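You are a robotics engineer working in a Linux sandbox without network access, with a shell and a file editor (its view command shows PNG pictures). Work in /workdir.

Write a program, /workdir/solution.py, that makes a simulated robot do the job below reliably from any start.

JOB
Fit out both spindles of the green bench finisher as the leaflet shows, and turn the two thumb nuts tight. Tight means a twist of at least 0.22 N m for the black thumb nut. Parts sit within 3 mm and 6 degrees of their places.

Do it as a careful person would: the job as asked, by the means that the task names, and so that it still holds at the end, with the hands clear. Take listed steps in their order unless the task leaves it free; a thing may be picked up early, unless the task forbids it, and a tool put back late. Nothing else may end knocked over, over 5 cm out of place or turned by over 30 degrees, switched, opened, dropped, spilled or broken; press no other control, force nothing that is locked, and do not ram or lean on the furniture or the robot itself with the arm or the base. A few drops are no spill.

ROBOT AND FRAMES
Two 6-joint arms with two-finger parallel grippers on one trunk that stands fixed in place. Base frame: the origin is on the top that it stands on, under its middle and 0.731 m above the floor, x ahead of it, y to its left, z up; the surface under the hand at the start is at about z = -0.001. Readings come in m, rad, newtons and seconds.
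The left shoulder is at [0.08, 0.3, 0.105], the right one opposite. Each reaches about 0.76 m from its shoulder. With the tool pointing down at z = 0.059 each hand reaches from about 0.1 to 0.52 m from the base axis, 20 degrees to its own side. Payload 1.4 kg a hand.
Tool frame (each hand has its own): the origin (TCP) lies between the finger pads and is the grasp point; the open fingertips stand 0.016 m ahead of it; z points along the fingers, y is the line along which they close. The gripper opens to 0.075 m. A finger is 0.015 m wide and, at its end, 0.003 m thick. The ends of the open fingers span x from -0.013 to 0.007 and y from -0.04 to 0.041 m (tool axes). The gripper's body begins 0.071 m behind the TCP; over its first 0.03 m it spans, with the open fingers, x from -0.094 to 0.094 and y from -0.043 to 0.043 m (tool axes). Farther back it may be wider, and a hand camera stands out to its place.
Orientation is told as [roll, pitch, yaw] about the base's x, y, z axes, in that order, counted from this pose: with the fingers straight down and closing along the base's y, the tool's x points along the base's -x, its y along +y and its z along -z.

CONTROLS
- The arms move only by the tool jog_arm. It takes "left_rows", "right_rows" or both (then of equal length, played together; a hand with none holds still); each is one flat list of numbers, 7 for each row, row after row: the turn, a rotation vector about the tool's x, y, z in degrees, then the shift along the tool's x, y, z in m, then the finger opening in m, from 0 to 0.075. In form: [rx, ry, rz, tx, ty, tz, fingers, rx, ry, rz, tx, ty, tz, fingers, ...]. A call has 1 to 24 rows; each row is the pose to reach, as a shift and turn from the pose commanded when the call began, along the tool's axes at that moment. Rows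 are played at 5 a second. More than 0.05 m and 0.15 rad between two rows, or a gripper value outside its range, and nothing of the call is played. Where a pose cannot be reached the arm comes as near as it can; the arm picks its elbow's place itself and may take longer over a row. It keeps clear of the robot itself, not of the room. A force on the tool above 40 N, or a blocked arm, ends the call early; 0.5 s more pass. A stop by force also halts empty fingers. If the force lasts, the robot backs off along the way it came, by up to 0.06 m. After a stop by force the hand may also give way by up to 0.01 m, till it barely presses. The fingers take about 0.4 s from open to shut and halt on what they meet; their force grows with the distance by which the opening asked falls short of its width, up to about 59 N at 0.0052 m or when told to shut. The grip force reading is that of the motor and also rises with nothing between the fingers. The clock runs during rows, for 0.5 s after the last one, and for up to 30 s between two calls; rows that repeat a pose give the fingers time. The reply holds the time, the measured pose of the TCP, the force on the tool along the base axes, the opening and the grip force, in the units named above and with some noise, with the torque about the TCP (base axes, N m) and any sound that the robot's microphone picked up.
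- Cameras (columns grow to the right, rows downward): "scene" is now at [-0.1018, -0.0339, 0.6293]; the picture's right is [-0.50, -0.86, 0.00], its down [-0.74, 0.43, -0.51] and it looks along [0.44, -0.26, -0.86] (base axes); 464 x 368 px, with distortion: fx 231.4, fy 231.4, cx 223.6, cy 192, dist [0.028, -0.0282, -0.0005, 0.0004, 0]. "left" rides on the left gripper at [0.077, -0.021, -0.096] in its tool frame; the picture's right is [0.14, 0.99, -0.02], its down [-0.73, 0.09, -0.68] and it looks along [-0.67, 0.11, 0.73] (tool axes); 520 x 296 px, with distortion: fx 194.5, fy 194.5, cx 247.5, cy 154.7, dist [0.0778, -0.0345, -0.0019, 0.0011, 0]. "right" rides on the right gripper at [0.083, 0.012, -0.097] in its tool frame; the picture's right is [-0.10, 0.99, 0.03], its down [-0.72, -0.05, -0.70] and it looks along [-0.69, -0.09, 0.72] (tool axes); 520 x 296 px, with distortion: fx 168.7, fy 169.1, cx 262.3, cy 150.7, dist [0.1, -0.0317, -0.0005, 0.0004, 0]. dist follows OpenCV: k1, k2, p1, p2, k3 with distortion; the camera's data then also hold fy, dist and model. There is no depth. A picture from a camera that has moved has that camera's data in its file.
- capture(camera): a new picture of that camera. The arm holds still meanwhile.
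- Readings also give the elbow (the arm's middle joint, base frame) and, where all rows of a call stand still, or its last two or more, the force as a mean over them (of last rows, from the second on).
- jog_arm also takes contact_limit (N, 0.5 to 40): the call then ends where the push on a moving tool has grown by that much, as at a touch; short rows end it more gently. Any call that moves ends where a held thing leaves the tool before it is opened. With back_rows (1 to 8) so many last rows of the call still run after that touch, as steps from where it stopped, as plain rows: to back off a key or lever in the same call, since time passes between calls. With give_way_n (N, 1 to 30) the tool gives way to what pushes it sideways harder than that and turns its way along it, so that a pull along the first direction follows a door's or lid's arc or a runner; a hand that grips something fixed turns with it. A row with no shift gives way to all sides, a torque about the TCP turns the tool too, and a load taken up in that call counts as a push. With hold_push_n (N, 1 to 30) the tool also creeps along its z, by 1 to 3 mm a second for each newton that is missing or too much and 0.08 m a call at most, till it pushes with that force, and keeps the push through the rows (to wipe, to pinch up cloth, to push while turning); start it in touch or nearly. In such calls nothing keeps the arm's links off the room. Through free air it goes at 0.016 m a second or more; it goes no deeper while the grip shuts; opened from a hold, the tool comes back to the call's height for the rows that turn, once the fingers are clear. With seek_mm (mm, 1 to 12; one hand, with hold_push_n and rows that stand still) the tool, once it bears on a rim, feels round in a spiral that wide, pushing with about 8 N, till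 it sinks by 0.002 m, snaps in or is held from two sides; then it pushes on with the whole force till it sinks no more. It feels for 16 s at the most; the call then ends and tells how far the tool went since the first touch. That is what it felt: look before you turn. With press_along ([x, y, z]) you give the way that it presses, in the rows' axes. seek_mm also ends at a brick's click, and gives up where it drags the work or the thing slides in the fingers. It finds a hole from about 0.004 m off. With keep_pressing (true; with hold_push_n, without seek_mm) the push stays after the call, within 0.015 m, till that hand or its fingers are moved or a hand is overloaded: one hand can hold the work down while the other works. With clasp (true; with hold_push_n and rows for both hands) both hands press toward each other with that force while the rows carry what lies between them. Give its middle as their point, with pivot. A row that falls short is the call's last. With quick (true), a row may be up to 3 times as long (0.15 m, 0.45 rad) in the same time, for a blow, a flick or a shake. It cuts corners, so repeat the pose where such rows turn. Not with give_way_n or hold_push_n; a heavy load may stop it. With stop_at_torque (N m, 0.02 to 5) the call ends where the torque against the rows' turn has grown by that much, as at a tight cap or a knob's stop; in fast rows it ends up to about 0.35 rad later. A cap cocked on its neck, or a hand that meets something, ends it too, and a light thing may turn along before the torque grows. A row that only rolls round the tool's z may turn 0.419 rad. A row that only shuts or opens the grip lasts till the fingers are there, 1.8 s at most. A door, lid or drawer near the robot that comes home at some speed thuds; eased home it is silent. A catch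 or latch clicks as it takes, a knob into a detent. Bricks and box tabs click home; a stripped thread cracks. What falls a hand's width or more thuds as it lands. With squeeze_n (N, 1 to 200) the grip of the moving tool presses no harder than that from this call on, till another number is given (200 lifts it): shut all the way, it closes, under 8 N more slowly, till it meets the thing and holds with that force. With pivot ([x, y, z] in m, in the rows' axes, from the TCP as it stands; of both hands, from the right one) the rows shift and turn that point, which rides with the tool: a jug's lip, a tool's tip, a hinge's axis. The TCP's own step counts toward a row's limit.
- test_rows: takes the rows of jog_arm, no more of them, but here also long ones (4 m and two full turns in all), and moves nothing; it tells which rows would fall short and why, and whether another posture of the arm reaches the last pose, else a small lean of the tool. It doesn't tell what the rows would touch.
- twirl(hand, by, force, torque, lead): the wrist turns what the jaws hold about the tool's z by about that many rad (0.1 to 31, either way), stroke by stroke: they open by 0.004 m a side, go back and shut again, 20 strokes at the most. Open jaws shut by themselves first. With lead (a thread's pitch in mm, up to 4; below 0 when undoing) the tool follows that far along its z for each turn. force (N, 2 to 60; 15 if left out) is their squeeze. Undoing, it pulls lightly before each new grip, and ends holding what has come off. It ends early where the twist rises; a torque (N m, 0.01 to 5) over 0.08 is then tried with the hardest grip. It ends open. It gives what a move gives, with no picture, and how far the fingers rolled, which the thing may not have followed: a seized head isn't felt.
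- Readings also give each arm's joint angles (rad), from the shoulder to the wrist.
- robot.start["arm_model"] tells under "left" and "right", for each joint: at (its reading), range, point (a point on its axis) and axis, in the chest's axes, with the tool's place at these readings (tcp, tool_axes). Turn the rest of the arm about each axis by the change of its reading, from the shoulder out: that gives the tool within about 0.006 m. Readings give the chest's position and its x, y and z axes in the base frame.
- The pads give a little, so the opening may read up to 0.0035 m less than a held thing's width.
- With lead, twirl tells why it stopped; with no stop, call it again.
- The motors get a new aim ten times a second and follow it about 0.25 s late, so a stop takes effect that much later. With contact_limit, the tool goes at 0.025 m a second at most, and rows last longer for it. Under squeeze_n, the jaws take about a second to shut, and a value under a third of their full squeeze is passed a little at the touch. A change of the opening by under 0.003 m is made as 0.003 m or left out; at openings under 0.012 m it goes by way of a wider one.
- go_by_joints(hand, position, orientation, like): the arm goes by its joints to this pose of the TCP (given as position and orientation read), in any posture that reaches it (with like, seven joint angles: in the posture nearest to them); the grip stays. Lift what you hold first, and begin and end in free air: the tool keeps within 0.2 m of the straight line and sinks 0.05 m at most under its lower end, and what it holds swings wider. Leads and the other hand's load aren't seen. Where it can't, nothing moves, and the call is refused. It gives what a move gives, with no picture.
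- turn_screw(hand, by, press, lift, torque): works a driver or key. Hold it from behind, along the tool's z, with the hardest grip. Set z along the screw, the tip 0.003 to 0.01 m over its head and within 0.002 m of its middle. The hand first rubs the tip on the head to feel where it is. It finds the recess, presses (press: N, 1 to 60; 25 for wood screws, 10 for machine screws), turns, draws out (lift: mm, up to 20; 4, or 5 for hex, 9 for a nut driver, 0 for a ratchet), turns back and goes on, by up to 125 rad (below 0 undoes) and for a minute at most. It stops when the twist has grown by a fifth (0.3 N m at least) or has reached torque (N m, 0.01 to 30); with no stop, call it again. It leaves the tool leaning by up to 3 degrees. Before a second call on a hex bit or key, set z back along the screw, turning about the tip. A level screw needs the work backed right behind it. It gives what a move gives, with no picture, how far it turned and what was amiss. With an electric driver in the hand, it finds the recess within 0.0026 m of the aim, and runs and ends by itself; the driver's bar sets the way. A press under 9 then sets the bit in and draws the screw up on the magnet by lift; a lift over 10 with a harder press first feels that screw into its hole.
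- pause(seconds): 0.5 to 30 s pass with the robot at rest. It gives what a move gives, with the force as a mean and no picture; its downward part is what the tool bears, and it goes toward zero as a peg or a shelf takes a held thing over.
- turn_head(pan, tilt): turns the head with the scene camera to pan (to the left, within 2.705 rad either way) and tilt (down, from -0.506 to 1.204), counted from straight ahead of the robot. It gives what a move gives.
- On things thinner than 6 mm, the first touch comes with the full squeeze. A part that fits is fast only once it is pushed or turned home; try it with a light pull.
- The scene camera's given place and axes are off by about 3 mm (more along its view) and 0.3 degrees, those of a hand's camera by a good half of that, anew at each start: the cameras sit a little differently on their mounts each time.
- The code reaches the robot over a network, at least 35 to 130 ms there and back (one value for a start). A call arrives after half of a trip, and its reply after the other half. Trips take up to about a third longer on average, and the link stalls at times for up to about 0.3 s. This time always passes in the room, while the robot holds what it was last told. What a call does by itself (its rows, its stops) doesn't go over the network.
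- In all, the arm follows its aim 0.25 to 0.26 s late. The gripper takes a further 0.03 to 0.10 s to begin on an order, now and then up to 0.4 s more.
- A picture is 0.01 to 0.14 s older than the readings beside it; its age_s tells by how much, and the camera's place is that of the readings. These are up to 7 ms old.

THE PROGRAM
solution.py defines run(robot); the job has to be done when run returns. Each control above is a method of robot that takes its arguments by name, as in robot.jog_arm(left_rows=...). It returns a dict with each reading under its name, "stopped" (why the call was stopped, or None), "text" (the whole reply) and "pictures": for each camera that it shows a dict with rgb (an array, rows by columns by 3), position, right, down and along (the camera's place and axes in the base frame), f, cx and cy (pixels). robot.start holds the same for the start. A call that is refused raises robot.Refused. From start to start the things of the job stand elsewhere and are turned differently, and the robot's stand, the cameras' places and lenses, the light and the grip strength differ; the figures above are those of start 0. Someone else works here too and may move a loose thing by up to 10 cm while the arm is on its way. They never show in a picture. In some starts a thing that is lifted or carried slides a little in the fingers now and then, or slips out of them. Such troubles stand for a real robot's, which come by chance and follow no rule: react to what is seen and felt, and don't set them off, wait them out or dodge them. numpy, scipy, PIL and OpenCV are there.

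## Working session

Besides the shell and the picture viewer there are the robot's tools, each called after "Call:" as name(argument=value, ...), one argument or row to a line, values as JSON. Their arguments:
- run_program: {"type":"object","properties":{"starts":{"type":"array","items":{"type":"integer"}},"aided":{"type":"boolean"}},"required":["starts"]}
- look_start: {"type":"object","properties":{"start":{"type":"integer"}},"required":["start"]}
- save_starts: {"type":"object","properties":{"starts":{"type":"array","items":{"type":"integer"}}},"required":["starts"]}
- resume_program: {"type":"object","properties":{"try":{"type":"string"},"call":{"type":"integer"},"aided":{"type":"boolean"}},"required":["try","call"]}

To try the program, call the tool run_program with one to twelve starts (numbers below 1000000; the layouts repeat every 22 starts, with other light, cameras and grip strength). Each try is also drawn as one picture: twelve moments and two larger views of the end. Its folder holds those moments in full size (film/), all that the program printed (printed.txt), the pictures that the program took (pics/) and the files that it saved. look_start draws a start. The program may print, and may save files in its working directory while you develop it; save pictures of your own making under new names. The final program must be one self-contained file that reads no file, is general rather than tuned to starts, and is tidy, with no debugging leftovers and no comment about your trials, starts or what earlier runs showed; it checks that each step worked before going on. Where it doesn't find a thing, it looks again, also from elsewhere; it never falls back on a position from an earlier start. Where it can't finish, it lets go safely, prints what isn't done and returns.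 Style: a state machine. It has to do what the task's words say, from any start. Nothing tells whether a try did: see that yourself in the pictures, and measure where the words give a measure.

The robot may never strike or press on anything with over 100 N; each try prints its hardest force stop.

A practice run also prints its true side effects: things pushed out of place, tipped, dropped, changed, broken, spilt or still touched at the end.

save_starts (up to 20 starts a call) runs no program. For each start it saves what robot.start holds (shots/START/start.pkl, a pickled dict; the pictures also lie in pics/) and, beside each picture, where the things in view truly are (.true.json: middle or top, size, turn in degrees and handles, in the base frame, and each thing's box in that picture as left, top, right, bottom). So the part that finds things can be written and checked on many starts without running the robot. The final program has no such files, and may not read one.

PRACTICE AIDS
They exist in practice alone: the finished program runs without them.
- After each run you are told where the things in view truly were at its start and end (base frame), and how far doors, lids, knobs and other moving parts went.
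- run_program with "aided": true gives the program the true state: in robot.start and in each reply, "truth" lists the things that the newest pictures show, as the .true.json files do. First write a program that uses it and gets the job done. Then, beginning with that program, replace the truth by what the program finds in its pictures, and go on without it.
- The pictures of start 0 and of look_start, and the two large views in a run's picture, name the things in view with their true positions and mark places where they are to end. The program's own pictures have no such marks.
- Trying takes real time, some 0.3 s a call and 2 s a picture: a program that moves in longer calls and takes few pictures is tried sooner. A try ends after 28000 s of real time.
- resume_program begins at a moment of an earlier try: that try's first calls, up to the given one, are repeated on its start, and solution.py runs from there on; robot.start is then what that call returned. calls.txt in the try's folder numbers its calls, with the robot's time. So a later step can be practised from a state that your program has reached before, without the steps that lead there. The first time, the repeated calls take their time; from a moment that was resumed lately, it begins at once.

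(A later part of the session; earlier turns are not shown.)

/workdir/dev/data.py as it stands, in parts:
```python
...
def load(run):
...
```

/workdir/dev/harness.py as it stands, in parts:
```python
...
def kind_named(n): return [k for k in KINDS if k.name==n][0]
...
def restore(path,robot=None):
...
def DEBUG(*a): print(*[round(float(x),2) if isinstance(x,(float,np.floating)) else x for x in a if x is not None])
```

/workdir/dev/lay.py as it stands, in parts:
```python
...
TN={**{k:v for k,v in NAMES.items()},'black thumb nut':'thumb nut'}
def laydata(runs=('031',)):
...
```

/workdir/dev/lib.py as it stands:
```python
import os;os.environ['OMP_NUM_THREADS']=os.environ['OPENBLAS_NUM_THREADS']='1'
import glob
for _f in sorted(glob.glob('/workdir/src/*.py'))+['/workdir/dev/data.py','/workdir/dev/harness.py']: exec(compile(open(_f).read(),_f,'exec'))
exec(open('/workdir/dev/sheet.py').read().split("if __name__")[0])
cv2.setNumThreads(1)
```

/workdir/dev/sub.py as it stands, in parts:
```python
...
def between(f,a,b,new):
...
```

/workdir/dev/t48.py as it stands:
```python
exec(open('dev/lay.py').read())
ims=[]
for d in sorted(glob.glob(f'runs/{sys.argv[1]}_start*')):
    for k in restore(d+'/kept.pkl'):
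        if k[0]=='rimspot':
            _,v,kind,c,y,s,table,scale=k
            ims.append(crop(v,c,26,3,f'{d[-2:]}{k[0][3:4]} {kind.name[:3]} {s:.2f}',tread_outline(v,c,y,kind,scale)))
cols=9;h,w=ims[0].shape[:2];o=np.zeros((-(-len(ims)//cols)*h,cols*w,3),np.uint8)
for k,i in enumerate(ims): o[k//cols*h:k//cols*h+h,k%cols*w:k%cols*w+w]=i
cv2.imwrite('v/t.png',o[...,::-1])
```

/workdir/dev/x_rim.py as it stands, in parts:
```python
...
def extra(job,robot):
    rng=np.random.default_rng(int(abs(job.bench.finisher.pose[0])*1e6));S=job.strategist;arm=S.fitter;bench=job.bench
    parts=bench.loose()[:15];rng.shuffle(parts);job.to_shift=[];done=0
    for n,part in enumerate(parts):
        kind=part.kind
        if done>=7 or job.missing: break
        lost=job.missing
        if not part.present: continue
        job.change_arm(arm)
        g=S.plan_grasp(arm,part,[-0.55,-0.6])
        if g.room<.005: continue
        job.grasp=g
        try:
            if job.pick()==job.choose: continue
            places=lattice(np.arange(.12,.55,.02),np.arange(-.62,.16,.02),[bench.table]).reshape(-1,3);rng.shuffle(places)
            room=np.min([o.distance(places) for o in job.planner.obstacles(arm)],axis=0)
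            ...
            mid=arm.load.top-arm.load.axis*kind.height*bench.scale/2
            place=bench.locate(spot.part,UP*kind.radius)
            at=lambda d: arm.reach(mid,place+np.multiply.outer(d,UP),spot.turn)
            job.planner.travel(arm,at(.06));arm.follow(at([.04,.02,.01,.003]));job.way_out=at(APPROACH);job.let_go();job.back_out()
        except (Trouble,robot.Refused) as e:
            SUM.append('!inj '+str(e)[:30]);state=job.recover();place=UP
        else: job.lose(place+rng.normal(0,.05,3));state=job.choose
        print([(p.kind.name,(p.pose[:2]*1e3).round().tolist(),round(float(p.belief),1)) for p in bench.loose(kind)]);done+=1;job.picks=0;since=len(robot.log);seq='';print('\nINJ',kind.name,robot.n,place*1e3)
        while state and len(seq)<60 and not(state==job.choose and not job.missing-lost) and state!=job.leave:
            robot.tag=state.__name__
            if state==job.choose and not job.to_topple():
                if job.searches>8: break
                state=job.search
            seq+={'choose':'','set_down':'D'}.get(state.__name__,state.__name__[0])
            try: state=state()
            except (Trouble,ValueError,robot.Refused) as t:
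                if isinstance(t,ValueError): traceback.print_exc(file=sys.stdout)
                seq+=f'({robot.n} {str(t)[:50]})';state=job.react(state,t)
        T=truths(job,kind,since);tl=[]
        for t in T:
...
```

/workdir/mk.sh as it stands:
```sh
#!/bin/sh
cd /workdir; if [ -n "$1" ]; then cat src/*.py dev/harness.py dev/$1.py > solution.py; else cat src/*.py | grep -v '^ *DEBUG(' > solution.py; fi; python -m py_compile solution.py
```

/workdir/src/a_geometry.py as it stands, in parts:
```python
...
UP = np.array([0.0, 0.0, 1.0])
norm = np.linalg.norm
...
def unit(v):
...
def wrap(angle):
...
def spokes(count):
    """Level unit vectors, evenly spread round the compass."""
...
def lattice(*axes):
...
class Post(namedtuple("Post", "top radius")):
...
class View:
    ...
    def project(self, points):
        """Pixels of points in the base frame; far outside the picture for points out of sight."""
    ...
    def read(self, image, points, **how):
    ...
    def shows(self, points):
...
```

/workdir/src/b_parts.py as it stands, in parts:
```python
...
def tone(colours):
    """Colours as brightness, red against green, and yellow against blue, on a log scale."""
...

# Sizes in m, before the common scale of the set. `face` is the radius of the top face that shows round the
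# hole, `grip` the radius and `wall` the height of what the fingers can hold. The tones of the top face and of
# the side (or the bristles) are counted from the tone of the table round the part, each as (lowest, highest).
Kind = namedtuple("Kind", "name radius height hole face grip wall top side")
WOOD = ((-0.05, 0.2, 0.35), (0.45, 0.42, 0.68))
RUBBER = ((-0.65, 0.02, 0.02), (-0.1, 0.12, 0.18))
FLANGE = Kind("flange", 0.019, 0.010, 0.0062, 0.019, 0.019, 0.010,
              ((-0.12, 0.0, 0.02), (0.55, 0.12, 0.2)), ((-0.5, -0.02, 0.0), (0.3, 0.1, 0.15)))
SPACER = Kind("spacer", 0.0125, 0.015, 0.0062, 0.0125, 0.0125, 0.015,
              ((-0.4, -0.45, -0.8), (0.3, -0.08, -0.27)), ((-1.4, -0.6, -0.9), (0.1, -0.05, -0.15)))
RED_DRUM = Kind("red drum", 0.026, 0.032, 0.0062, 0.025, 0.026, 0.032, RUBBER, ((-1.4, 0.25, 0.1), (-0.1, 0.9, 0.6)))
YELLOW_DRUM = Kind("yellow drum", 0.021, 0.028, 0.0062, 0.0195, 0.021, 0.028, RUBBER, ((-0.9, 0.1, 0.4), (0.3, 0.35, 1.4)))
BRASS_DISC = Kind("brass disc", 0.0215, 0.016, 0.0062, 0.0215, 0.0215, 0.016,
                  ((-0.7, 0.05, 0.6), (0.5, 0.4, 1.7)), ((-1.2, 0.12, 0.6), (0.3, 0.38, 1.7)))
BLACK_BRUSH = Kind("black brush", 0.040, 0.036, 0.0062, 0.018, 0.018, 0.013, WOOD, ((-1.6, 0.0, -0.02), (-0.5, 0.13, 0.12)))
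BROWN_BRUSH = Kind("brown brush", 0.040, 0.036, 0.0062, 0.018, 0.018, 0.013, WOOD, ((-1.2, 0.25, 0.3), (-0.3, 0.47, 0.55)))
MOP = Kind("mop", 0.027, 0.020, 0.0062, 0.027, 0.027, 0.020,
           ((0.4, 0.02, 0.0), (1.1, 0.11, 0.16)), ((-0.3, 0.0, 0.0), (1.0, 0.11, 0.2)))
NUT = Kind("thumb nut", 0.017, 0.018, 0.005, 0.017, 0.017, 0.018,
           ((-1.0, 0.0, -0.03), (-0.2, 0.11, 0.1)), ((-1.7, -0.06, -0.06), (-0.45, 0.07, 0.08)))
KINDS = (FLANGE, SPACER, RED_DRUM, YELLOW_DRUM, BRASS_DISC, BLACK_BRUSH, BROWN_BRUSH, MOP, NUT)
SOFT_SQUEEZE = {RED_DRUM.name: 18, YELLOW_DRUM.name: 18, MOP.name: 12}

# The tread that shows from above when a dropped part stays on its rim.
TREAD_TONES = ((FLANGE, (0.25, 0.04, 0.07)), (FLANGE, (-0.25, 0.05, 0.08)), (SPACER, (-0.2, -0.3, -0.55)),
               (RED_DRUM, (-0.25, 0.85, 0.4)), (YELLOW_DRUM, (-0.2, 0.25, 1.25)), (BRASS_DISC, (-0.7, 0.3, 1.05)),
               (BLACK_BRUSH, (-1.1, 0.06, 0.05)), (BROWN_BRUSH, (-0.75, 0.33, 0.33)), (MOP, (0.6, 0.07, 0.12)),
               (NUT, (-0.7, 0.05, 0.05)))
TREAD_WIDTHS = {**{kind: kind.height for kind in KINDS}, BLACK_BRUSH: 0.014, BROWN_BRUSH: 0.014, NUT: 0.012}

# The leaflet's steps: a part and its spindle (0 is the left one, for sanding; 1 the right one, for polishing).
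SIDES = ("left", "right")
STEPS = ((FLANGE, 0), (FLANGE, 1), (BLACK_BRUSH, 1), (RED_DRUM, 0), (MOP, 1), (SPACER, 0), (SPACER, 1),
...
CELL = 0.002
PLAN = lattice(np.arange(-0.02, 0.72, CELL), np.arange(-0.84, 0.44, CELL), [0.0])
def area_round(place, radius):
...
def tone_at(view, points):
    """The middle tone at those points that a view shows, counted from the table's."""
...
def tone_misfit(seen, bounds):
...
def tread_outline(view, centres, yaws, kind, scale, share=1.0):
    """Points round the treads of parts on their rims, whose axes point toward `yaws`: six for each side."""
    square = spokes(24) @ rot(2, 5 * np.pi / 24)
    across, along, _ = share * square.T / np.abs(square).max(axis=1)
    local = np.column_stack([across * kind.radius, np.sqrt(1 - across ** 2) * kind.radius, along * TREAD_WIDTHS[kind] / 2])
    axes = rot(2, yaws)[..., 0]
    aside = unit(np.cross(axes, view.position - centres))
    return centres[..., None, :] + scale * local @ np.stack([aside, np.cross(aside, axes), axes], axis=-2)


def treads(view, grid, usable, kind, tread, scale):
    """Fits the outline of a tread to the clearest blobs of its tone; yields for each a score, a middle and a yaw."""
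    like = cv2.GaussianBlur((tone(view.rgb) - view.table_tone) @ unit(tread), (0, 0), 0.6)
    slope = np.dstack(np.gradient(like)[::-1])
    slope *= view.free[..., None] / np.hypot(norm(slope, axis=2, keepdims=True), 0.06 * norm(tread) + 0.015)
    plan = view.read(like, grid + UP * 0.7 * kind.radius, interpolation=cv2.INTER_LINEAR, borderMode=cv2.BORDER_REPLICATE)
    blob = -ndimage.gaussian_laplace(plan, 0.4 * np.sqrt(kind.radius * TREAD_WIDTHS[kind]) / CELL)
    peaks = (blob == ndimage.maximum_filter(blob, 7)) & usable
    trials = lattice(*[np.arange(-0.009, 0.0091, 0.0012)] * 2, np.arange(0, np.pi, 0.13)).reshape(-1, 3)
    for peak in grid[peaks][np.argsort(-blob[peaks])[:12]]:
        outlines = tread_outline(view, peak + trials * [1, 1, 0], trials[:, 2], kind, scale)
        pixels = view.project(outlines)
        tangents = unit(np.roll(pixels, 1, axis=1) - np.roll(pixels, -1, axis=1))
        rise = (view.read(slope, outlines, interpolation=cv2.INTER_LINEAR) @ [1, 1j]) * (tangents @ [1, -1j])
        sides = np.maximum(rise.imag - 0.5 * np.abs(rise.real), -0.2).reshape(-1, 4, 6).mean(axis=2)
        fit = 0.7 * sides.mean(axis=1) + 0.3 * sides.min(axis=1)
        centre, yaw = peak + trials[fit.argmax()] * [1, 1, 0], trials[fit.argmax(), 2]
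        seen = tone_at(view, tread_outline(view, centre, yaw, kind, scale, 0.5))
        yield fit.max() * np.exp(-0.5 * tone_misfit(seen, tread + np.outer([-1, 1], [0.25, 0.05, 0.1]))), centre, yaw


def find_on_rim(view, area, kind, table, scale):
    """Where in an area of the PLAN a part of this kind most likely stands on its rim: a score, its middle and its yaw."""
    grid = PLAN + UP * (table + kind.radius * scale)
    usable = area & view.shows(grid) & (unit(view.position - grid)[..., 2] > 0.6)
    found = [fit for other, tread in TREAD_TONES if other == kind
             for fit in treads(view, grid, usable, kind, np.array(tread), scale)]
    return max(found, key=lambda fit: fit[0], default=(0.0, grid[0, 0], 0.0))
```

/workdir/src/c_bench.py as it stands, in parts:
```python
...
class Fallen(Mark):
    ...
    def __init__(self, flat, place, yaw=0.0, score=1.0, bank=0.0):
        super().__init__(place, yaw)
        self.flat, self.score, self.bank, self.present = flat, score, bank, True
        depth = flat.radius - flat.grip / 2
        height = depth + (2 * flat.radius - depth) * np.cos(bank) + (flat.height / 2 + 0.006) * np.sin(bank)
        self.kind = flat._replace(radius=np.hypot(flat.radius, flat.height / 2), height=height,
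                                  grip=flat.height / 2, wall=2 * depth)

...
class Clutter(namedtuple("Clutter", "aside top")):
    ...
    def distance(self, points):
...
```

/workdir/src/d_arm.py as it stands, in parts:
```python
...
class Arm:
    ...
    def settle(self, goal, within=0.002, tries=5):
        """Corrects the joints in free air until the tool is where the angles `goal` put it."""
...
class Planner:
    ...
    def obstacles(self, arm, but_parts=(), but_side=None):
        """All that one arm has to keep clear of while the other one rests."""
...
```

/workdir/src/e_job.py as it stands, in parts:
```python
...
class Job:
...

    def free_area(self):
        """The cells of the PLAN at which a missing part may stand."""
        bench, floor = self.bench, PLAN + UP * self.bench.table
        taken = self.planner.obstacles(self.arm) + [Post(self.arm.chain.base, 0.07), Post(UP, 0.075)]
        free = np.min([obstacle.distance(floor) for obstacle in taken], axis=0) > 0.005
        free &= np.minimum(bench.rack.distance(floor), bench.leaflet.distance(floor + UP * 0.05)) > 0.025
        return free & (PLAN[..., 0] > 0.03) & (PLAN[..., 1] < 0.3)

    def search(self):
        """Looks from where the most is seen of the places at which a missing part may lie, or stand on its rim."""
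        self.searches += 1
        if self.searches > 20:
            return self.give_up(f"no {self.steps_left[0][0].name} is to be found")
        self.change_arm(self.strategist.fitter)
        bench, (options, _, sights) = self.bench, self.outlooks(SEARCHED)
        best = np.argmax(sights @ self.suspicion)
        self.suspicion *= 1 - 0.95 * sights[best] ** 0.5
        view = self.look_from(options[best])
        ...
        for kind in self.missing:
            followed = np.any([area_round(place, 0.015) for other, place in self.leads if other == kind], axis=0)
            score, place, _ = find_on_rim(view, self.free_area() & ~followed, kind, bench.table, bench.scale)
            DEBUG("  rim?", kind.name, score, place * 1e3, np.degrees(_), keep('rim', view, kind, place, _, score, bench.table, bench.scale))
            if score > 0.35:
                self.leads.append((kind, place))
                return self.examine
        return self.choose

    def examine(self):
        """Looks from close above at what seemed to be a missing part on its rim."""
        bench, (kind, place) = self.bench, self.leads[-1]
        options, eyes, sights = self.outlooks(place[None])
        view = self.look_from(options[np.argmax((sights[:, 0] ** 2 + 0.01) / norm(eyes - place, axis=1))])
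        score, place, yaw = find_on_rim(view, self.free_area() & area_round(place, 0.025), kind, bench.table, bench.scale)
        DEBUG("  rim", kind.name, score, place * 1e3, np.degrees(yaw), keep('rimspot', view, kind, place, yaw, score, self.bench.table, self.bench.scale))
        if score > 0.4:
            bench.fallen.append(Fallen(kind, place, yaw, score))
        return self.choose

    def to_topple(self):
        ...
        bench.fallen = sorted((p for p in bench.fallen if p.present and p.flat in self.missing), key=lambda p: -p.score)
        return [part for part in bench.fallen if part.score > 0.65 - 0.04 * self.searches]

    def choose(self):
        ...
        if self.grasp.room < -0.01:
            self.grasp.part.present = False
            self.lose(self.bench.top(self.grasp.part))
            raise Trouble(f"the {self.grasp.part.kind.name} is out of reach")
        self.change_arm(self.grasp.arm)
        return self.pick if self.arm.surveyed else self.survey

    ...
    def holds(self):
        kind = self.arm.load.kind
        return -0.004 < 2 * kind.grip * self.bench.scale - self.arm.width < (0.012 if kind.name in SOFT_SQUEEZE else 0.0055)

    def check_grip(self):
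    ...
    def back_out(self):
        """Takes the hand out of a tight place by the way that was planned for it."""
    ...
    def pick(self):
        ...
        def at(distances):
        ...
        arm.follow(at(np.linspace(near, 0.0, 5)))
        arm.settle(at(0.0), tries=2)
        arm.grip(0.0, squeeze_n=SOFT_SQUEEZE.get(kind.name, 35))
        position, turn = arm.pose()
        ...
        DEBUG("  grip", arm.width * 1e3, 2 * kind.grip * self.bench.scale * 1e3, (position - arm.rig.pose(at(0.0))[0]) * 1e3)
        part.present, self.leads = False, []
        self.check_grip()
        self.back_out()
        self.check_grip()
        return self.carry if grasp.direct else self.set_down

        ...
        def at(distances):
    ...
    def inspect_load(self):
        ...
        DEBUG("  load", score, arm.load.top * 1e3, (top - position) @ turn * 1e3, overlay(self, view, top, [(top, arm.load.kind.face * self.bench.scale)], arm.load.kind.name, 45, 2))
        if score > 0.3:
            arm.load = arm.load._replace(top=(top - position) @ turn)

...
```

Call:
run_program(
  starts=[3002,3004,3005,3007,3008,3009],
  aided=true,
)

```text
start 3002: the program ran to its end; ended at 366 s after 192 calls; force stops 0; side effects: the hand isn't clear of fn flange10; picture: runs/034_start3002/film.png
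truly, at the start (base frame, m): steel flange middle [0.504, -0.36, -0.001], turned 178.0 degrees; red sanding drum middle [0.451, 0.004, 0.01], turned 140.0 degrees; blue spacer middle [0.212, -0.513, 0.002], turned -62.0 degrees; yellow sanding drum middle [0.484, -0.471, 0.008], turned 152.0 degrees; blue spacer middle [0.068, -0.155, 0.002], turned 113.0 degrees; brass burnishing disc middle [0.147, -0.359, 0.002], turned -21.0 degrees; steel flange middle [0.294, -0.187, -0.001], turned 31.0 degrees; steel flange middle [0.255, -0.142, -0.001], turned -15.0 degrees; black round brush middle [0.295, -0.367, 0.012], turned 106.0 degrees; white felt mop middle [0.305, -0.26, 0.004], turned 73.0 degrees; blue spacer middle [0.247, 0.028, 0.002], turned -132.0 degrees; brown round brush middle [0.362, -0.491, 0.012], turned -52.0 degrees; black thumb nut middle [0.634, -0.549, 0.003], turned 108.0 degrees; black thumb nut middle [0.432, -0.11, 0.003], turned 45.0 degrees; pink heel cup middle [0.432, 0.323, 0.019], turned 5.0 degrees; pink buckle strap middle [0.444, 0.243, 0.024], turned 5.0 degrees
truly, at the end (base frame, m): steel flange middle [0.504, -0.36, -0.001], turned 178.0 degrees; red sanding drum middle [0.451, 0.004, 0.01], turned 140.0 degrees; blue spacer middle [0.173, -0.464, 0.002], turned -61.0 degrees; yellow sanding drum middle [0.484, -0.471, 0.008], turned 152.0 degrees; blue spacer middle [0.068, -0.155, 0.002], turned 113.0 degrees; brass burnishing disc middle [0.147, -0.359, 0.002], turned -21.0 degrees; steel flange middle [0.294, -0.187, -0.001], turned 31.0 degrees; steel flange middle [0.235, -0.475, 0.013], turned -69.0 degrees; black round brush middle [0.295, -0.367, 0.012], turned 106.0 degrees; white felt mop middle [0.163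, -0.621, 0.004], turned -123.0 degrees; blue spacer middle [0.247, 0.028, 0.002], turned -132.0 degrees; brown round brush middle [0.362, -0.491, 0.012], turned -52.0 degrees; black thumb nut middle [0.634, -0.549, 0.003], turned 108.0 degrees; black thumb nut middle [0.432, -0.11, 0.003], turned 45.0 degrees; right black outsole middle [0.283, 0.332, 0.013], turned 23.0 degrees; right cork midsole middle [0.31, 0.232, 0.0], turned -2.0 degrees
left; 15; None; !inj the spacer does not lie where ; spacer s; mop s; !inj the right arm was short of its; brass disc ; flange sesep(157 the flange is not in the fingers)rsesp(192 the flange is not in the fingers) LOST

start 3004: the program ran to its end; ended at 324 s after 187 calls; force stops 0; side effects: fn nut1 is still touched; picture: runs/034_start3004/film.png
truly, at the start (base frame, m): steel flange middle [0.557, 0.162, -0.002], turned 156.0 degrees; red sanding drum middle [0.196, -0.332, 0.01], turned -97.0 degrees; blue spacer middle [0.451, -0.198, 0.001], turned 143.0 degrees; yellow sanding drum middle [0.217, -0.063, 0.008], turned 85.0 degrees; blue spacer middle [0.231, 0.069, 0.001], turned -157.0 degrees; brass burnishing disc middle [0.431, 0.165, 0.002], turned -34.0 degrees; steel flange middle [0.587, 0.086, -0.002], turned 129.0 degrees; steel flange middle [0.414, -0.341, -0.002], turned -101.0 degrees; black round brush middle [0.491, -0.482, 0.012], turned 169.0 degrees; white felt mop middle [0.393, 0.012, 0.004], turned -161.0 degrees; blue spacer middle [0.265, -0.337, 0.001], turned 58.0 degrees; brown round brush middle [0.254, -0.194, 0.012], turned -133.0 degrees; steel flange middle [0.096, -0.137, -0.002], turned -78.0 degrees; black thumb nut middle [0.297, 0.174, 0.003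], turned -57.0 degrees; black thumb nut middle [0.28, -0.448, 0.003], turned -1.0 degrees; pink buckle strap middle [0.499, 0.325, 0.025], turned -6.0 degrees
truly, at the end (base frame, m): steel flange middle [0.557, 0.162, -0.002], turned 156.0 degrees; red sanding drum middle [0.196, -0.332, 0.01], turned -97.0 degrees; yellow sanding drum middle [0.143, -0.008, 0.008], turned -33.0 degrees; blue spacer middle [0.231, 0.069, 0.001], turned -157.0 degrees; brass burnishing disc middle [0.431, 0.165, 0.002], turned -34.0 degrees; steel flange middle [0.587, 0.086, -0.002], turned 129.0 degrees; steel flange middle [0.414, -0.341, -0.002], turned -101.0 degrees; black round brush middle [0.491, -0.482, 0.012], turned 169.0 degrees; white felt mop middle [0.393, 0.012, 0.004], turned -161.0 degrees; blue spacer middle [0.265, -0.337, 0.001], turned 58.0 degrees; brown round brush middle [0.254, -0.194, 0.012], turned -133.0 degrees; steel flange middle [0.096, -0.137, -0.002], turned -78.0 degrees; black thumb nut middle [0.297, 0.174, 0.003], turned -57.0 degrees; black thumb nut middle [0.352, -0.478, 0.01], turned 156.0 degrees; right cork midsole middle [0.339, 0.334, 0.0], turned -6.0 degrees; right black outsole middle [0.349, 0.431, 0.011], turned -6.0 degrees
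left; 15; None; yellow drum sepDs; thumb nut sesssp(144 the thumb nut is not in the fingers)rsessp(187 the thumb nut is not in the fingers) LOST

start 3005: the program ran to its end; ended at 556 s after 294 calls; force stops 0; side effects: none; picture: runs/034_start3005/film.png
truly, at the start (base frame, m): steel flange middle [0.231, -0.089, -0.003], turned -75.0 degrees; red sanding drum middle [0.277, -0.244, 0.009], turned 131.0 degrees; yellow sanding drum middle [0.127, -0.004, 0.007], turned 142.0 degrees; blue spacer middle [0.25, -0.035, 0.0], turned -59.0 degrees; brass burnishing disc middle [0.375, -0.034, 0.0], turned 179.0 degrees; steel flange middle [0.246, -0.461, -0.003], turned -171.0 degrees; steel flange middle [0.24, -0.172, -0.003], turned -138.0 degrees; black round brush middle [0.16, -0.389, 0.011], turned 180.0 degrees; white felt mop middle [0.131, -0.073, 0.002], turned 71.0 degrees; blue spacer middle [0.429, -0.084, 0.0], turned 21.0 degrees; brown round brush middle [0.344, -0.559, 0.011], turned -101.0 degrees; steel flange middle [0.173, -0.599, -0.003], turned 23.0 degrees; black thumb nut middle [0.286, -0.377, 0.001], turned -143.0 degrees; black thumb nut middle [0.429, -0.525, 0.001], turned -51.0 degrees; pink heel cup middle [0.462, 0.292, 0.019], turned 0.0 degrees; pink buckle strap middle [0.468, 0.205, 0.024], turned 0.0 degrees
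truly, at the end (base frame, m): steel flange middle [0.231, -0.089, -0.003], turned -75.0 degrees; red sanding drum middle [0.277, -0.244, 0.009], turned 131.0 degrees; yellow sanding drum middle [0.168, 0.003, 0.007], turned 74.0 degrees; blue spacer middle [0.25, -0.035, 0.0], turned -59.0 degrees; brass burnishing disc middle [0.375, -0.034, 0.0], turned 179.0 degrees; steel flange middle [0.246, -0.461, -0.003], turned -171.0 degrees; steel flange middle [0.24, -0.172, -0.003], turned -138.0 degrees; black round brush middle [0.16, -0.389, 0.011], turned 180.0 degrees; white felt mop middle [0.058, -0.141, 0.002], turned 68.0 degrees; blue spacer middle [0.429, -0.084, 0.0], turned 21.0 degrees; brown round brush middle [0.344, -0.559, 0.011], turned -101.0 degrees; steel flange middle [0.217, -0.582, 0.012], turned -104.0 degrees; black thumb nut middle [0.165, -0.495, 0.001], turned 157.0 degrees; black thumb nut middle [0.429, -0.525, 0.001], turned -51.0 degrees; right black outsole middle [0.308, 0.295, 0.011], turned 0.0 degrees; right cork midsole middle [0.308, 0.197, -0.002], turned 0.0 degrees
left; 15; None; !inj the mop does not lie where it ; mop ; yellow drum sepDs; thumb nut ssessepDs; flange ssssesesessese LOST

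start 3007: the program ran to its end; ended at 216 s after 105 calls; force stops 0; side effects: fn spacer02 is still touched; picture: runs/034_start3007/film.png
truly, at the start (base frame, m): steel flange middle [0.469, -0.33, 0.001], turned 170.0 degrees; red sanding drum middle [0.116, -0.03, 0.012], turned 170.0 degrees; blue spacer middle [0.228, -0.132, 0.003], turned 46.0 degrees; yellow sanding drum middle [0.609, 0.191, 0.01], turned 111.0 degrees; brass burnishing disc middle [0.499, -0.273, 0.004], turned 58.0 degrees; steel flange middle [0.349, 0.015, 0.001], turned 118.0 degrees; steel flange middle [0.303, -0.113, 0.001], turned -115.0 degrees; black round brush middle [0.34, -0.371, 0.014], turned -110.0 degrees; white felt mop middle [0.269, 0.088, 0.006], turned 72.0 degrees; blue spacer middle [0.199, -0.027, 0.003], turned 5.0 degrees; brown round brush middle [0.281, -0.241, 0.014], turned -108.0 degrees; steel flange middle [0.445, 0.058, 0.001], turned -97.0 degrees; black thumb nut middle [0.144, -0.233, 0.005], turned -114.0 degrees; black thumb nut middle [0.501, -0.165, 0.005], turned -157.0 degrees; right cream footbed middle [0.344, 0.265, 0.001], turned -2.0 degrees; pink flower strap middle [0.504, 0.274, 0.021], turned -2.0 degrees
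truly, at the end (base frame, m): steel flange middle [0.469, -0.33, 0.001], turned 170.0 degrees; red sanding drum middle [0.116, -0.03, 0.012], turned 170.0 degrees; blue spacer middle [0.498, 0.119, 0.007], turned -46.0 degrees; yellow sanding drum middle [0.609, 0.191, 0.01], turned 111.0 degrees; blue spacer middle [0.193, -0.409, 0.003], turned 8.0 degrees; brass burnishing disc middle [0.499, -0.273, 0.004], turned 58.0 degrees; steel flange middle [0.349, 0.015, 0.001], turned 118.0 degrees; steel flange middle [0.303, -0.113, 0.001], turned -115.0 degrees; black round brush middle [0.34, -0.371, 0.014], turned -110.0 degrees; white felt mop middle [0.269, 0.088, 0.006], turned 72.0 degrees; blue spacer middle [0.199, -0.027, 0.003], turned 5.0 degrees; steel flange middle [0.445, 0.058, 0.001], turned -97.0 degrees; black thumb nut middle [0.144, -0.233, 0.005], turned -114.0 degrees; pink flower strap middle [0.504, 0.274, 0.021], turned -2.0 degrees; right cream footbed middle [0.344, 0.265, 0.001], turned -2.0 degrees; pink buckle strap middle [0.508, 0.364, 0.027], turned -2.0 degrees
left; 15; None; spacer sep(79 the spacer is not in the fingers)rsep(105 the spacer is not in the fingers) LOST

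start 3008: the program ran to its end; ended at 224 s after 115 calls; force stops 0; side effects: fn black11 on the floor; picture: runs/034_start3008/film.png
truly, at the start (base frame, m): steel flange middle [0.369, -0.509, 0.004], turned 29.0 degrees; red sanding drum middle [0.219, -0.07, 0.014], turned -35.0 degrees; blue spacer middle [0.103, -0.014, 0.006], turned -36.0 degrees; yellow sanding drum middle [0.112, 0.089, 0.013], turned 89.0 degrees; blue spacer middle [0.205, -0.145, 0.006], turned 7.0 degrees; brass burnishing disc middle [0.166, -0.305, 0.007], turned 105.0 degrees; steel flange middle [0.402, 0.04, 0.004], turned -40.0 degrees; steel flange middle [0.096, -0.157, 0.004], turned -135.0 degrees; black round brush middle [0.157, -0.454, 0.016], turned 10.0 degrees; white felt mop middle [0.319, 0.028, 0.009], turned 32.0 degrees; blue spacer middle [0.041, -0.072, 0.006], turned -18.0 degrees; brown round brush middle [0.3, -0.397, 0.016], turned -97.0 degrees; steel flange middle [0.069, -0.454, 0.004], turned -118.0 degrees; black thumb nut middle [0.255, 0.015, 0.008], turned -40.0 degrees; black thumb nut middle [0.23, -0.316, 0.008], turned 90.0 degrees; pink buckle strap middle [0.405, 0.29, 0.03], turned 1.0 degrees
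truly, at the end (base frame, m): steel flange middle [0.369, -0.509, 0.004], turned 29.0 degrees; red sanding drum middle [0.219, -0.07, 0.014], turned -35.0 degrees; blue spacer middle [0.103, -0.014, 0.006], turned -36.0 degrees; yellow sanding drum middle [0.112, 0.089, 0.013], turned 89.0 degrees; blue spacer middle [0.205, -0.145, 0.006], turned 7.0 degrees; brass burnishing disc middle [0.166, -0.305, 0.007], turned 105.0 degrees; steel flange middle [0.402, 0.04, 0.004], turned -40.0 degrees; steel flange middle [0.096, -0.157, 0.004], turned -135.0 degrees; white felt mop middle [0.319, 0.028, 0.009], turned 32.0 degrees; blue spacer middle [0.041, -0.072, 0.006], turned -18.0 degrees; brown round brush middle [0.3, -0.397, 0.016], turned -97.0 degrees; steel flange middle [0.069, -0.454, 0.004], turned -118.0 degrees; black thumb nut middle [0.255, 0.015, 0.008], turned -40.0 degrees; black thumb nut middle [0.23, -0.316, 0.008], turned 90.0 degrees; finisher leaflet middle [0.523, -0.237, 0.134], turned -91.0 degrees; right black outsole middle [0.267, 0.392, 0.016], turned 24.0 degrees
left; 15; None; black brush sssssssss LOST

start 3009: the program ran to its end; ended at 388 s after 170 calls; force stops 0; side effects: none; picture: runs/034_start3009/film.png
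truly, at the start (base frame, m): steel flange middle [0.139, -0.509, -0.002], turned 178.0 degrees; red sanding drum middle [0.274, -0.092, 0.009], turned 62.0 degrees; blue spacer middle [0.591, -0.053, 0.0], turned 148.0 degrees; yellow sanding drum middle [0.173, -0.087, 0.007], turned 180.0 degrees; brass burnishing disc middle [0.184, -0.247, 0.001], turned -145.0 degrees; steel flange middle [0.423, -0.074, -0.002], turned -172.0 degrees; black round brush middle [0.281, -0.269, 0.011], turned -164.0 degrees; white felt mop middle [0.155, -0.625, 0.003], turned -76.0 degrees; blue spacer middle [0.176, -0.359, 0.0], turned -103.0 degrees; brown round brush middle [0.313, -0.562, 0.011], turned -129.0 degrees; steel flange middle [0.453, -0.621, -0.002], turned -28.0 degrees; black thumb nut middle [0.387, -0.147, 0.002], turned 30.0 degrees; black thumb nut middle [0.562, -0.632, 0.002], turned 60.0 degrees; pink heel cup middle [0.414, 0.249, 0.018], turned 5.0 degrees; pink buckle strap middle [0.427, 0.166, 0.024], turned 5.0 degrees; right black outsole middle [0.251, 0.253, 0.011], turned -1.0 degrees
truly, at the end (base frame, m): steel flange middle [0.139, -0.509, -0.002], turned 178.0 degrees; red sanding drum middle [0.274, -0.092, 0.009], turned 62.0 degrees; blue spacer middle [0.591, -0.053, 0.0], turned 148.0 degrees; yellow sanding drum middle [0.173, -0.087, 0.007], turned 180.0 degrees; blue spacer middle [0.467, -0.231, 0.0], turned 158.0 degrees; brass burnishing disc middle [0.184, -0.247, 0.001], turned -145.0 degrees; steel flange middle [0.423, -0.074, -0.002], turned -172.0 degrees; steel flange middle [0.465, -0.348, -0.002], turned -152.0 degrees; black round brush middle [0.281, -0.269, 0.011], turned -164.0 degrees; white felt mop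 middle [0.155, -0.625, 0.003], turned -76.0 degrees; blue spacer middle [0.176, -0.359, 0.0], turned -103.0 degrees; brown round brush middle [0.313, -0.562, 0.011], turned -129.0 degrees; steel flange middle [0.453, -0.621, -0.002], turned -28.0 degrees; black thumb nut middle [0.304, -0.504, 0.01], turned -55.0 degrees; black thumb nut middle [0.562, -0.632, 0.002], turned 60.0 degrees; right black outsole middle [0.251, 0.253, 0.011], turned -1.0 degrees
left; 15; None; thumb nut sesssssspD(113 the thumb nut is not in the fingers)rssssssss LOST
```

```bash
cd /workdir && python dev/t48.py 034; for s in 3002 3004 3007 3009; do echo == $s; tac runs/034_start$s/out.txt | sed '/INJ/q' | tac | grep -v 'rim? .* 0\.[0-2]' | cut -c1-120; done
```

```text
== 3002
INJ flange 120 [ 240.  -480.    16.1]
  rim flange 0.23 [  57.8 -438.6   16.2] 14.9
  rim? flange 0.58 [ 242.6 -498.6   16.2] 14.9
  rim flange 0.62 [ 243.8 -503.4   16.4] 22.35
plan flange [ 243.8 -503.4] right 0.1 30.0
  grip 0.0 9.71 [ 0.1  0.5 -1.6]
Trouble in pick: the flange is not in the fingers
  rim? flange 0.77 [ 244.2 -503.    16.4] 22.35
  rim flange 0.6 [ 243.  -503.4   16.4] 22.35
  rim? flange 0.33 [  60.6 -437.4   16.4] 178.76
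plan flange [ 243.  -503.4] right 0.1 30.0
  grip 0.0 9.72 [ 2.  -1.5 -0.5]
Trouble in pick: the flange is not in the fingers
TRUTH [((235, -475, 13), 90, -69.0)]
== 3004
INJ thumb nut 99 [ 360.  -480.    11.7]
  rim? thumb nut 0.53 [ 360.6 -475.    11.9] 104.28
  rim thumb nut 0.52 [ 355.4 -469.4   11.9] 67.04
  rim? thumb nut 0.3 [117. 221.  12.] 126.62
plan thumb nut [ 355.4 -469.4] right 0.9 14.85
  grip 11.6 18.53 [-0.2 -1.  -0.3]
Trouble in pick: the thumb nut is not in the fingers
  rim? thumb nut 0.48 [ 355.8 -477.    11.8] 96.83
  rim thumb nut 0.54 [ 351.8 -472.2   11.8] 67.04
  rim? thumb nut 0.3 [ 429.  -204.6   11.8] 178.76
plan thumb nut [ 351.8 -472.2] right 0.9 11.7
  grip 11.6 18.52 [ 0.5 -0.3 -0.4]
Trouble in pick: the thumb nut is not in the fingers
TRUTH [((357, -471, 11), 90, 157.0), ((353, -475, 10), 88, 157.0)]
== 3007
INJ spacer 55 [500.  120.    7.9]
  rim? spacer 0.64 [499.  122.6   8. ] 134.07
  rim spacer 0.62 [497.8 121.4   8. ] 126.62
plan spacer [497.8 121.4] right 0.6 30.0
  grip 21.9 14.58 [ -1.7  -0.9 -12. ]
Trouble in pick: the spacer is not in the fingers
  rim? spacer 0.61 [495.8 122.6   8.1] 134.07
  rim spacer 0.63 [496.6 122.6   8.1] 134.07
plan spacer [496.6 122.6] right 0.6 30.0
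  grip 0.0 14.57 [3.5 1.5 7. ]
Trouble in pick: the spacer is not in the fingers
TRUTH [((499, 121, 7), 90, -61.0), ((498, 122, 8), 89, -55.0)]
== 3009
INJ thumb nut 54 [ 460.  -120.    11.2]
  rim? thumb nut 0.6 [ 457.4 -122.6   11.5] 29.79
  rim thumb nut 0.4 [ 447.8 -113.8   11.5] 81.93
  rim? thumb nut 0.3 [304.6 197.4  11.7] 111.73
  rim? thumb nut 0.32 [  77.4 -170.2   11.7] 178.76
plan thumb nut [ 447.8 -113.8] right 0.5 18.22
  grip 17.5 18.12 [ 2.8 -0.3 -0.3]
Trouble in set_down: the thumb nut is not in the fingers
  rim? thumb nut 0.31 [ 306.2 -497.8   12.1] 119.18
  rim? thumb nut 0.31 [ 301.  -501.    11.4] 52.14
TRUTH [((449, -106, 10), 90, -65.0), ((455, -120, 10), 90, -65.0)]
```

View /workdir/v/t.png

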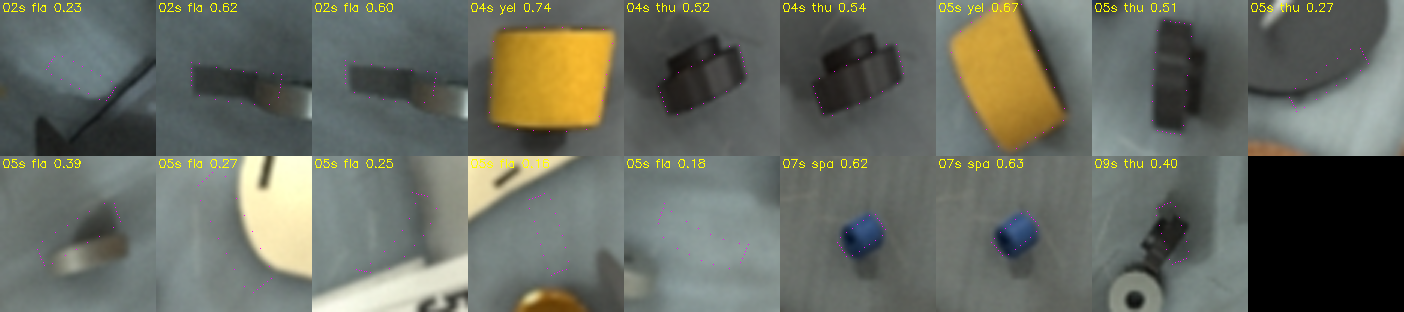

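```bash
cd /workdir && cat > dev/t50.py <<'EOF'
exec(open('dev/lay.py').read())
from multiprocessing import Pool
D=[(v,T,table,scale) for run,v,T,table,scale,known in laydata()][::2]
for d in sorted(glob.glob('runs/03[234]_start*')):
    L=pickle.load(open(d+'/log.pkl','rb'));C={r['pictures'][k['camera']]['rgb'][100].tobytes():r.get('truth',[]) for n,k,r,t in L if n=='capture'};seen=set()
    for k in restore(d+'/kept.pkl'):
        if k[0][:3]=='rim' and k[1].rgb[100].tobytes() not in seen:
            key=k[1].rgb[100].tobytes();seen.add(key)
            D.append((k[1],[(kind_named(TN[t['name']]),np.array(t['centre']),t['tilt'],np.radians(t['yaw']+90)) for t in C[key] if t['name'] in TN],k[6],k[7]))
X=[(v,kind,c,yaw,table,scale) for v,T,table,scale in D for kind,c,tilt,yaw in T if kind in(FLANGE,NUT) and 70<tilt<110 and v.shows(c+spokes(8)*kind.radius).all() and unit(v.position-c)[2]>.85]
TT={FLANGE:[(.25,.04,.07),(-.25,.05,.08),(0,.07,.13),(.06,.07,.13),(.12,.07,.13),(-.06,.07,.13)],NUT:[(-.7,.05,.05),(-.85,.05,.05),(-1.,.05,.05),(-.55,.05,.05)]}
def one(i):
    v,kind,c,yaw,table,scale=X[i];off=lattice(*[np.arange(-.08,.08,CELL)]*2,[0.]);grid=off+[*c[:2],table+kind.radius*scale];out=[]
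    for t in TT[kind]:
        s,cc,y=max(treads(v,grid,norm(off,axis=2)<.04,kind,np.array(t),scale),key=lambda f:f[0],default=(0,c,0))
        out.append((s,norm((cc-c)[:2])*1e3,np.degrees(abs(wrap(2*(y-yaw))/2)),*tone_at(v,tread_outline(v,cc,y,kind,scale,.5))))
    return out
with Pool(2) as p: R=p.map(one,range(len(X)))
for kind in TT:
    r=np.array([a for a,x in zip(R,X) if x[1]==kind]);ok=(r[...,1]<9)&(r[...,2]<25);print(kind.name,len(r))
    for j,t in enumerate(TT[kind]): print(t,'ok',ok[:,j].sum(),'ok&>.4',(ok[:,j]&(r[:,j,0]>.4)).sum(),'bad&>.4',(~ok[:,j]&(r[:,j,0]>.4)).sum(),'score',np.percentile(r[ok[:,j],j,0],[10,50,90])*100,'tone',np.nanpercentile(r[ok[:,j],j,3:],[5,95],axis=0).ravel()*100)
EOF
python dev/t50.py
```

```text
flange 65
(0.25, 0.04, 0.07) ok 25 ok&>.4 18 bad&>.4 7 score [28.4 47.9 75.2] tone [-17.3   2.    3.7  37.5   7.1  12.6]
(-0.25, 0.05, 0.08) ok 12 ok&>.4 7 bad&>.4 30 score [35.  41.2 49.7] tone [-68.    0.7   1.3 -19.3   5.1   9.4]
(0, 0.07, 0.13) ok 64 ok&>.4 42 bad&>.4 0 score [32.3 44.9 58.6] tone [-26.8   3.6   5.5  28.2   8.1  12.4]
(0.06, 0.07, 0.13) ok 51 ok&>.4 36 bad&>.4 4 score [25.8 52.4 70.6] tone [-22.2   2.4   4.6  33.5   8.   12.7]
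(0.12, 0.07, 0.13) ok 39 ok&>.4 27 bad&>.4 7 score [22.7 49.3 72.5] tone [-21.7   2.2   5.5  39.5   8.1  12.4]
(-0.06, 0.07, 0.13) ok 19 ok&>.4 6 bad&>.4 7 score [29.6 36.6 47.9] tone [-52.5   1.7   5.3  -8.1   7.5  12.6]
thumb nut 45
(-0.7, 0.05, 0.05) ok 22 ok&>.4 21 bad&>.4 19 score [41.5 51.2 63. ] tone [-101.1    4.5    3.   -55.6    8.7    8.4]
(-0.85, 0.05, 0.05) ok 26 ok&>.4 24 bad&>.4 15 score [40.8 48.7 61.3] tone [-106.3    4.     2.3  -51.5    8.7    8.3]
(-1.0, 0.05, 0.05) ok 27 ok&>.4 18 bad&>.4 10 score [34.4 42.4 59.4] tone [-106.3    3.5    2.3  -51.7    8.7    8.3]
(-0.55, 0.05, 0.05) ok 23 ok&>.4 20 bad&>.4 17 score [39.5 50.  62.5] tone [-97.3   4.2   2.2 -54.8   8.7   8.4]
```

```bash
cd /workdir && python - <<'EOF'
s=open('dev/t50.py').read()
s=s.replace("TT={FLANGE:[(.25,.04,.07),(-.25,.05,.08),(0,.07,.13),(.06,.07,.13),(.12,.07,.13),(-.06,.07,.13)],NUT:[(-.7,.05,.05),(-.85,.05,.05),(-1.,.05,.05),(-.55,.05,.05)]}",
"TT={FLANGE:[(0,.06,.1),(.015,.06,.1),(.03,.06,.1)],NUT:[(0,.06,.06),(-.01,.06,.06),(-.025,.06,.06),(-.05,.06,.06),(-.1,.06,.06),(-2,.06,.06),(-4,.06,.06)]}\nsrc=open('src/b_parts.py').read();exec(src[src.index('def treads'):src.index('def find_on_rim')].replace('seen, tread +','seen, np.array([-.78,.06,.06] if kind==NUT else [0,.06,.1]) +'))")
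open('dev/t51.py','w').write(s)
EOF
python dev/t51.py
```

```text
flange 65
(0, 0.06, 0.1) ok 64 ok&>.4 47 bad&>.4 0 score [33.8 46.9 60.5] tone [-26.8   3.6   5.5  28.2   8.1  12.4]
(0.015, 0.06, 0.1) ok 63 ok&>.4 48 bad&>.4 0 score [30.9 53.8 69.3] tone [-25.3   2.7   5.3  32.8   7.9  12.5]
(0.03, 0.06, 0.1) ok 56 ok&>.4 44 bad&>.4 2 score [28.3 53.7 69.7] tone [-22.7   2.5   4.6  35.7   7.9  12.3]
thumb nut 45
(0, 0.06, 0.06) ok 37 ok&>.4 25 bad&>.4 1 score [32.5 45.8 55.1] tone [-95.6   4.5   3.1 -48.    9.3   9.1]
(-0.01, 0.06, 0.06) ok 39 ok&>.4 37 bad&>.4 5 score [46.4 53.9 66.3] tone [-100.5    4.5    2.6  -54.4    9.5    9.1]
(-0.025, 0.06, 0.06) ok 35 ok&>.4 35 bad&>.4 10 score [48.3 55.4 68.1] tone [-100.7    4.1    2.5  -54.8   10.4    9.3]
(-0.05, 0.06, 0.06) ok 27 ok&>.4 27 bad&>.4 17 score [49.2 56.  68.5] tone [-98.8   3.8   2.6 -55.8  10.2   8.8]
(-0.1, 0.06, 0.06) ok 26 ok&>.4 26 bad&>.4 19 score [47.2 54.7 68. ] tone [-101.1    3.8    2.4  -55.4   10.2    8.9]
(-2, 0.06, 0.06) ok 29 ok&>.4 14 bad&>.4 8 score [29.2 38.4 49.6] tone [-104.4    3.6    2.3  -52.     8.8    8.3]
(-4, 0.06, 0.06) ok 32 ok&>.4 2 bad&>.4 0 score [19.  28.9 37.2] tone [-103.8    3.6    2.3  -52.4    8.7    8.4]
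```

```bash
cd /workdir && cat > /tmp/ed.py <<'EOF'
import sys;sys.path.insert(0,'dev');from sub import *
between('b','# Sizes in m, before the common','''
# The leaflet's steps''','''# Sizes in m, before the common scale of the set. `face` is the radius of the top face that shows round the
# hole, `grip` the radius and `wall` the height of what the fingers can hold, `tread` the width of the outer rim.
# The tones are counted from the tone of the table round the part: of the top face and of the side (or the
# bristles), each as (lowest, highest), and of the rim where it faces up. A `squeeze` in N may narrow it by `give`.
Kind = namedtuple("Kind", "name radius height hole face grip wall tread top side rim squeeze give", defaults=[35, 0.0055])
WOOD = ((-0.05, 0.2, 0.35), (0.45, 0.42, 0.68))
RUBBER = ((-0.65, 0.02, 0.02), (-0.1, 0.12, 0.18))
FLANGE = Kind("flange", 0.019, 0.010, 0.0062, 0.019, 0.019, 0.010, 0.010,
              ((-0.12, 0.0, 0.02), (0.55, 0.12, 0.2)), ((-0.5, -0.02, 0.0), (0.3, 0.1, 0.15)), (0.05, 0.06, 0.1))
SPACER = Kind("spacer", 0.0125, 0.015, 0.0062, 0.0125, 0.0125, 0.015, 0.015,
              ((-0.4, -0.45, -0.8), (0.3, -0.08, -0.27)), ((-1.4, -0.6, -0.9), (0.1, -0.05, -0.15)), (-0.2, -0.3, -0.55))
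RED_DRUM = Kind("red drum", 0.026, 0.032, 0.0062, 0.025, 0.026, 0.032, 0.032,
                RUBBER, ((-1.4, 0.25, 0.1), (-0.1, 0.9, 0.6)), (-0.25, 0.85, 0.4), 18, 0.012)
YELLOW_DRUM = Kind("yellow drum", 0.021, 0.028, 0.0062, 0.0195, 0.021, 0.028, 0.028,
                   RUBBER, ((-0.9, 0.1, 0.4), (0.3, 0.35, 1.4)), (-0.2, 0.25, 1.25), 18, 0.012)
BRASS_DISC = Kind("brass disc", 0.0215, 0.016, 0.0062, 0.0215, 0.0215, 0.016, 0.016,
                  ((-0.7, 0.05, 0.6), (0.5, 0.4, 1.7)), ((-1.2, 0.12, 0.6), (0.3, 0.38, 1.7)), (-0.7, 0.3, 1.05))
BLACK_BRUSH = Kind("black brush", 0.040, 0.036, 0.0062, 0.018, 0.018, 0.013, 0.014,
                   WOOD, ((-1.6, 0.0, -0.02), (-0.5, 0.13, 0.12)), (-1.1, 0.06, 0.05))
BROWN_BRUSH = Kind("brown brush", 0.040, 0.036, 0.0062, 0.018, 0.018, 0.013, 0.014,
                   WOOD, ((-1.2, 0.25, 0.3), (-0.3, 0.47, 0.55)), (-0.75, 0.33, 0.33))
MOP = Kind("mop", 0.027, 0.020, 0.0062, 0.027, 0.027, 0.020, 0.020,
           ((0.4, 0.02, 0.0), (1.1, 0.11, 0.16)), ((-0.3, 0.0, 0.0), (1.0, 0.11, 0.2)), (0.6, 0.07, 0.12), 12, 0.012)
NUT = Kind("thumb nut", 0.017, 0.018, 0.005, 0.017, 0.017, 0.018, 0.012,
           ((-1.0, 0.0, -0.03), (-0.2, 0.11, 0.1)), ((-1.7, -0.06, -0.06), (-0.45, 0.07, 0.08)), (-0.78, 0.06, 0.06))
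KINDS = (FLANGE, SPACER, RED_DRUM, YELLOW_DRUM, BRASS_DISC, BLACK_BRUSH, BROWN_BRUSH, MOP, NUT)
GREY = (FLANGE, BLACK_BRUSH, NUT)
''')
sub('b','along * TREAD_WIDTHS[kind] / 2','along * kind.tread / 2')
between('b','def treads(',None,'''def find_on_rim(view, area, kind, table, scale):
    """Where in an area of the PLAN a part of this kind most likely stands on its rim: a score, its middle and its yaw.

    The tread's outline is fitted to the clearest blobs of its tone. Grey treads are told from shadows by their hue.
    """
    grid = PLAN + UP * (table + kind.radius * scale)
    contrast = np.multiply(kind.rim, [0.01 if kind in GREY else 1, 1, 1])
    like = cv2.GaussianBlur(tone(view.rgb) @ unit(contrast), (0, 0), 0.6)
    slope = np.dstack(np.gradient(like)[::-1])
    slope *= view.free[..., None] / np.hypot(norm(slope, axis=2, keepdims=True), 0.06 * norm(contrast) + 0.015)
    plan = view.read(like, grid + UP * 0.7 * kind.radius, interpolation=cv2.INTER_LINEAR, borderMode=cv2.BORDER_REPLICATE)
    blob = -ndimage.gaussian_laplace(plan, 0.4 * np.sqrt(kind.radius * kind.tread) / CELL)
    peaks = (blob == ndimage.maximum_filter(blob, 7)) & area & view.shows(grid) & (unit(view.position - grid)[..., 2] > 0.6)
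    trials = lattice(*[np.arange(-0.009, 0.0091, 0.0012)] * 2, np.arange(0, np.pi, 0.13)).reshape(-1, 3)
    found = [(0.0, grid[0, 0], 0.0)]
    for peak in grid[peaks][np.argsort(-blob[peaks])[:12]]:
        outlines = tread_outline(view, peak + trials * [1, 1, 0], trials[:, 2], kind, scale)
        pixels = view.project(outlines)
        tangents = unit(np.roll(pixels, 1, axis=1) - np.roll(pixels, -1, axis=1))
        rise = (view.read(slope, outlines, interpolation=cv2.INTER_LINEAR) @ [1, 1j]) * (tangents @ [1, -1j])
        sides = np.maximum(rise.imag - 0.5 * np.abs(rise.real), -0.2).reshape(-1, 4, 6).mean(axis=2)
        fit = 0.7 * sides.mean(axis=1) + 0.3 * sides.min(axis=1)
        centre, yaw = peak + trials[fit.argmax()] * [1, 1, 0], trials[fit.argmax(), 2]
        seen = tone_at(view, tread_outline(view, centre, yaw, kind, scale, 0.5))
        misfit = tone_misfit(seen, kind.rim + np.outer([-1, 1], [0.25, 0.05, 0.1]))
        found.append((fit.max() * np.exp(-0.5 * misfit), centre, yaw))
    return max(found, key=lambda one: one[0])


''')
sub('c','''                                  grip=flat.height / 2, wall=2 * depth)''','''                                  grip=flat.height / 2, wall=2 * depth, give=flat.give + flat.height - flat.tread)''')
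sub('e','< (0.012 if kind.name in SOFT_SQUEEZE else 0.0055)','< kind.give')
sub('e','squeeze_n=SOFT_SQUEEZE.get(kind.name, 35)','squeeze_n=kind.squeeze')
sub('e','arm.settle(at(0.0), tries=2)','arm.settle(at(0.0), tries=5 if isinstance(part, Fallen) else 2)')
between('e','    def free_area(self):','    def search(self):','''    def find_fallen(self, view, kind, leads, area=True):
        """Looks for a part on its rim, away from all that is known and from where two of these leads came to nothing."""
        bench, floor = self.bench, PLAN + UP * self.bench.table
        taken = self.planner.obstacles(self.arm) + [Post(self.arm.chain.base, 0.07), Post(UP, 0.075)]
        free = np.min([obstacle.distance(floor) for obstacle in taken], axis=0) > 0.005
        free &= np.minimum(bench.rack.distance(floor), bench.leaflet.distance(floor + UP * 0.05)) > 0.025
        free &= sum(area_round(place, 0.015) for other, place in leads if other == kind) < 2
        return find_on_rim(view, area & free & (PLAN[..., 0] > 0.03) & (PLAN[..., 1] < 0.3), kind, bench.table, bench.scale)

''')
between('e','            followed = np.any','            DEBUG("  rim?"','''            score, place, _ = self.find_fallen(view, kind, self.leads)
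''')
sub('e','''            if score > 0.35:
                self.leads''','''            if score > max(0.4 - 0.015 * self.searches, 0.27):
                self.leads''')
sub('e','find_on_rim(view, self.free_area() & area_round(place, 0.025), kind, bench.table, bench.scale)','self.find_fallen(view, kind, self.leads[:-1], area_round(place, 0.025))')
sub('e','''        bench, (kind, place) = self.bench, self.leads[-1]
''','''        kind, place = self.leads[-1]
''')
sub('e','''        if score > 0.4:
            bench.fallen.append''','''        if score > 0.3:
            self.bench.fallen.append''')
sub('e','part.score > 0.65 - 0.04 * self.searches','part.score > 0.55 - 0.025 * self.searches')
sub('e','''        part.present, self.leads = False, []
        self.check_grip()
        self.back_out()
''','''        part.present = False
        self.check_grip()
        self.leads = []
        self.back_out()
''')
EOF
python /tmp/ed.py; sed -i "s/if job.searches>8: break/if job.searches>12: break/; s/len(seq)<60/len(seq)<130/; s/if not part.present: continue/if not part.present or 'brush' in kind.name and rng.random()<.7: continue/" dev/x_rim.py; ./mk.sh x_rim
```

```text
(no output)
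```

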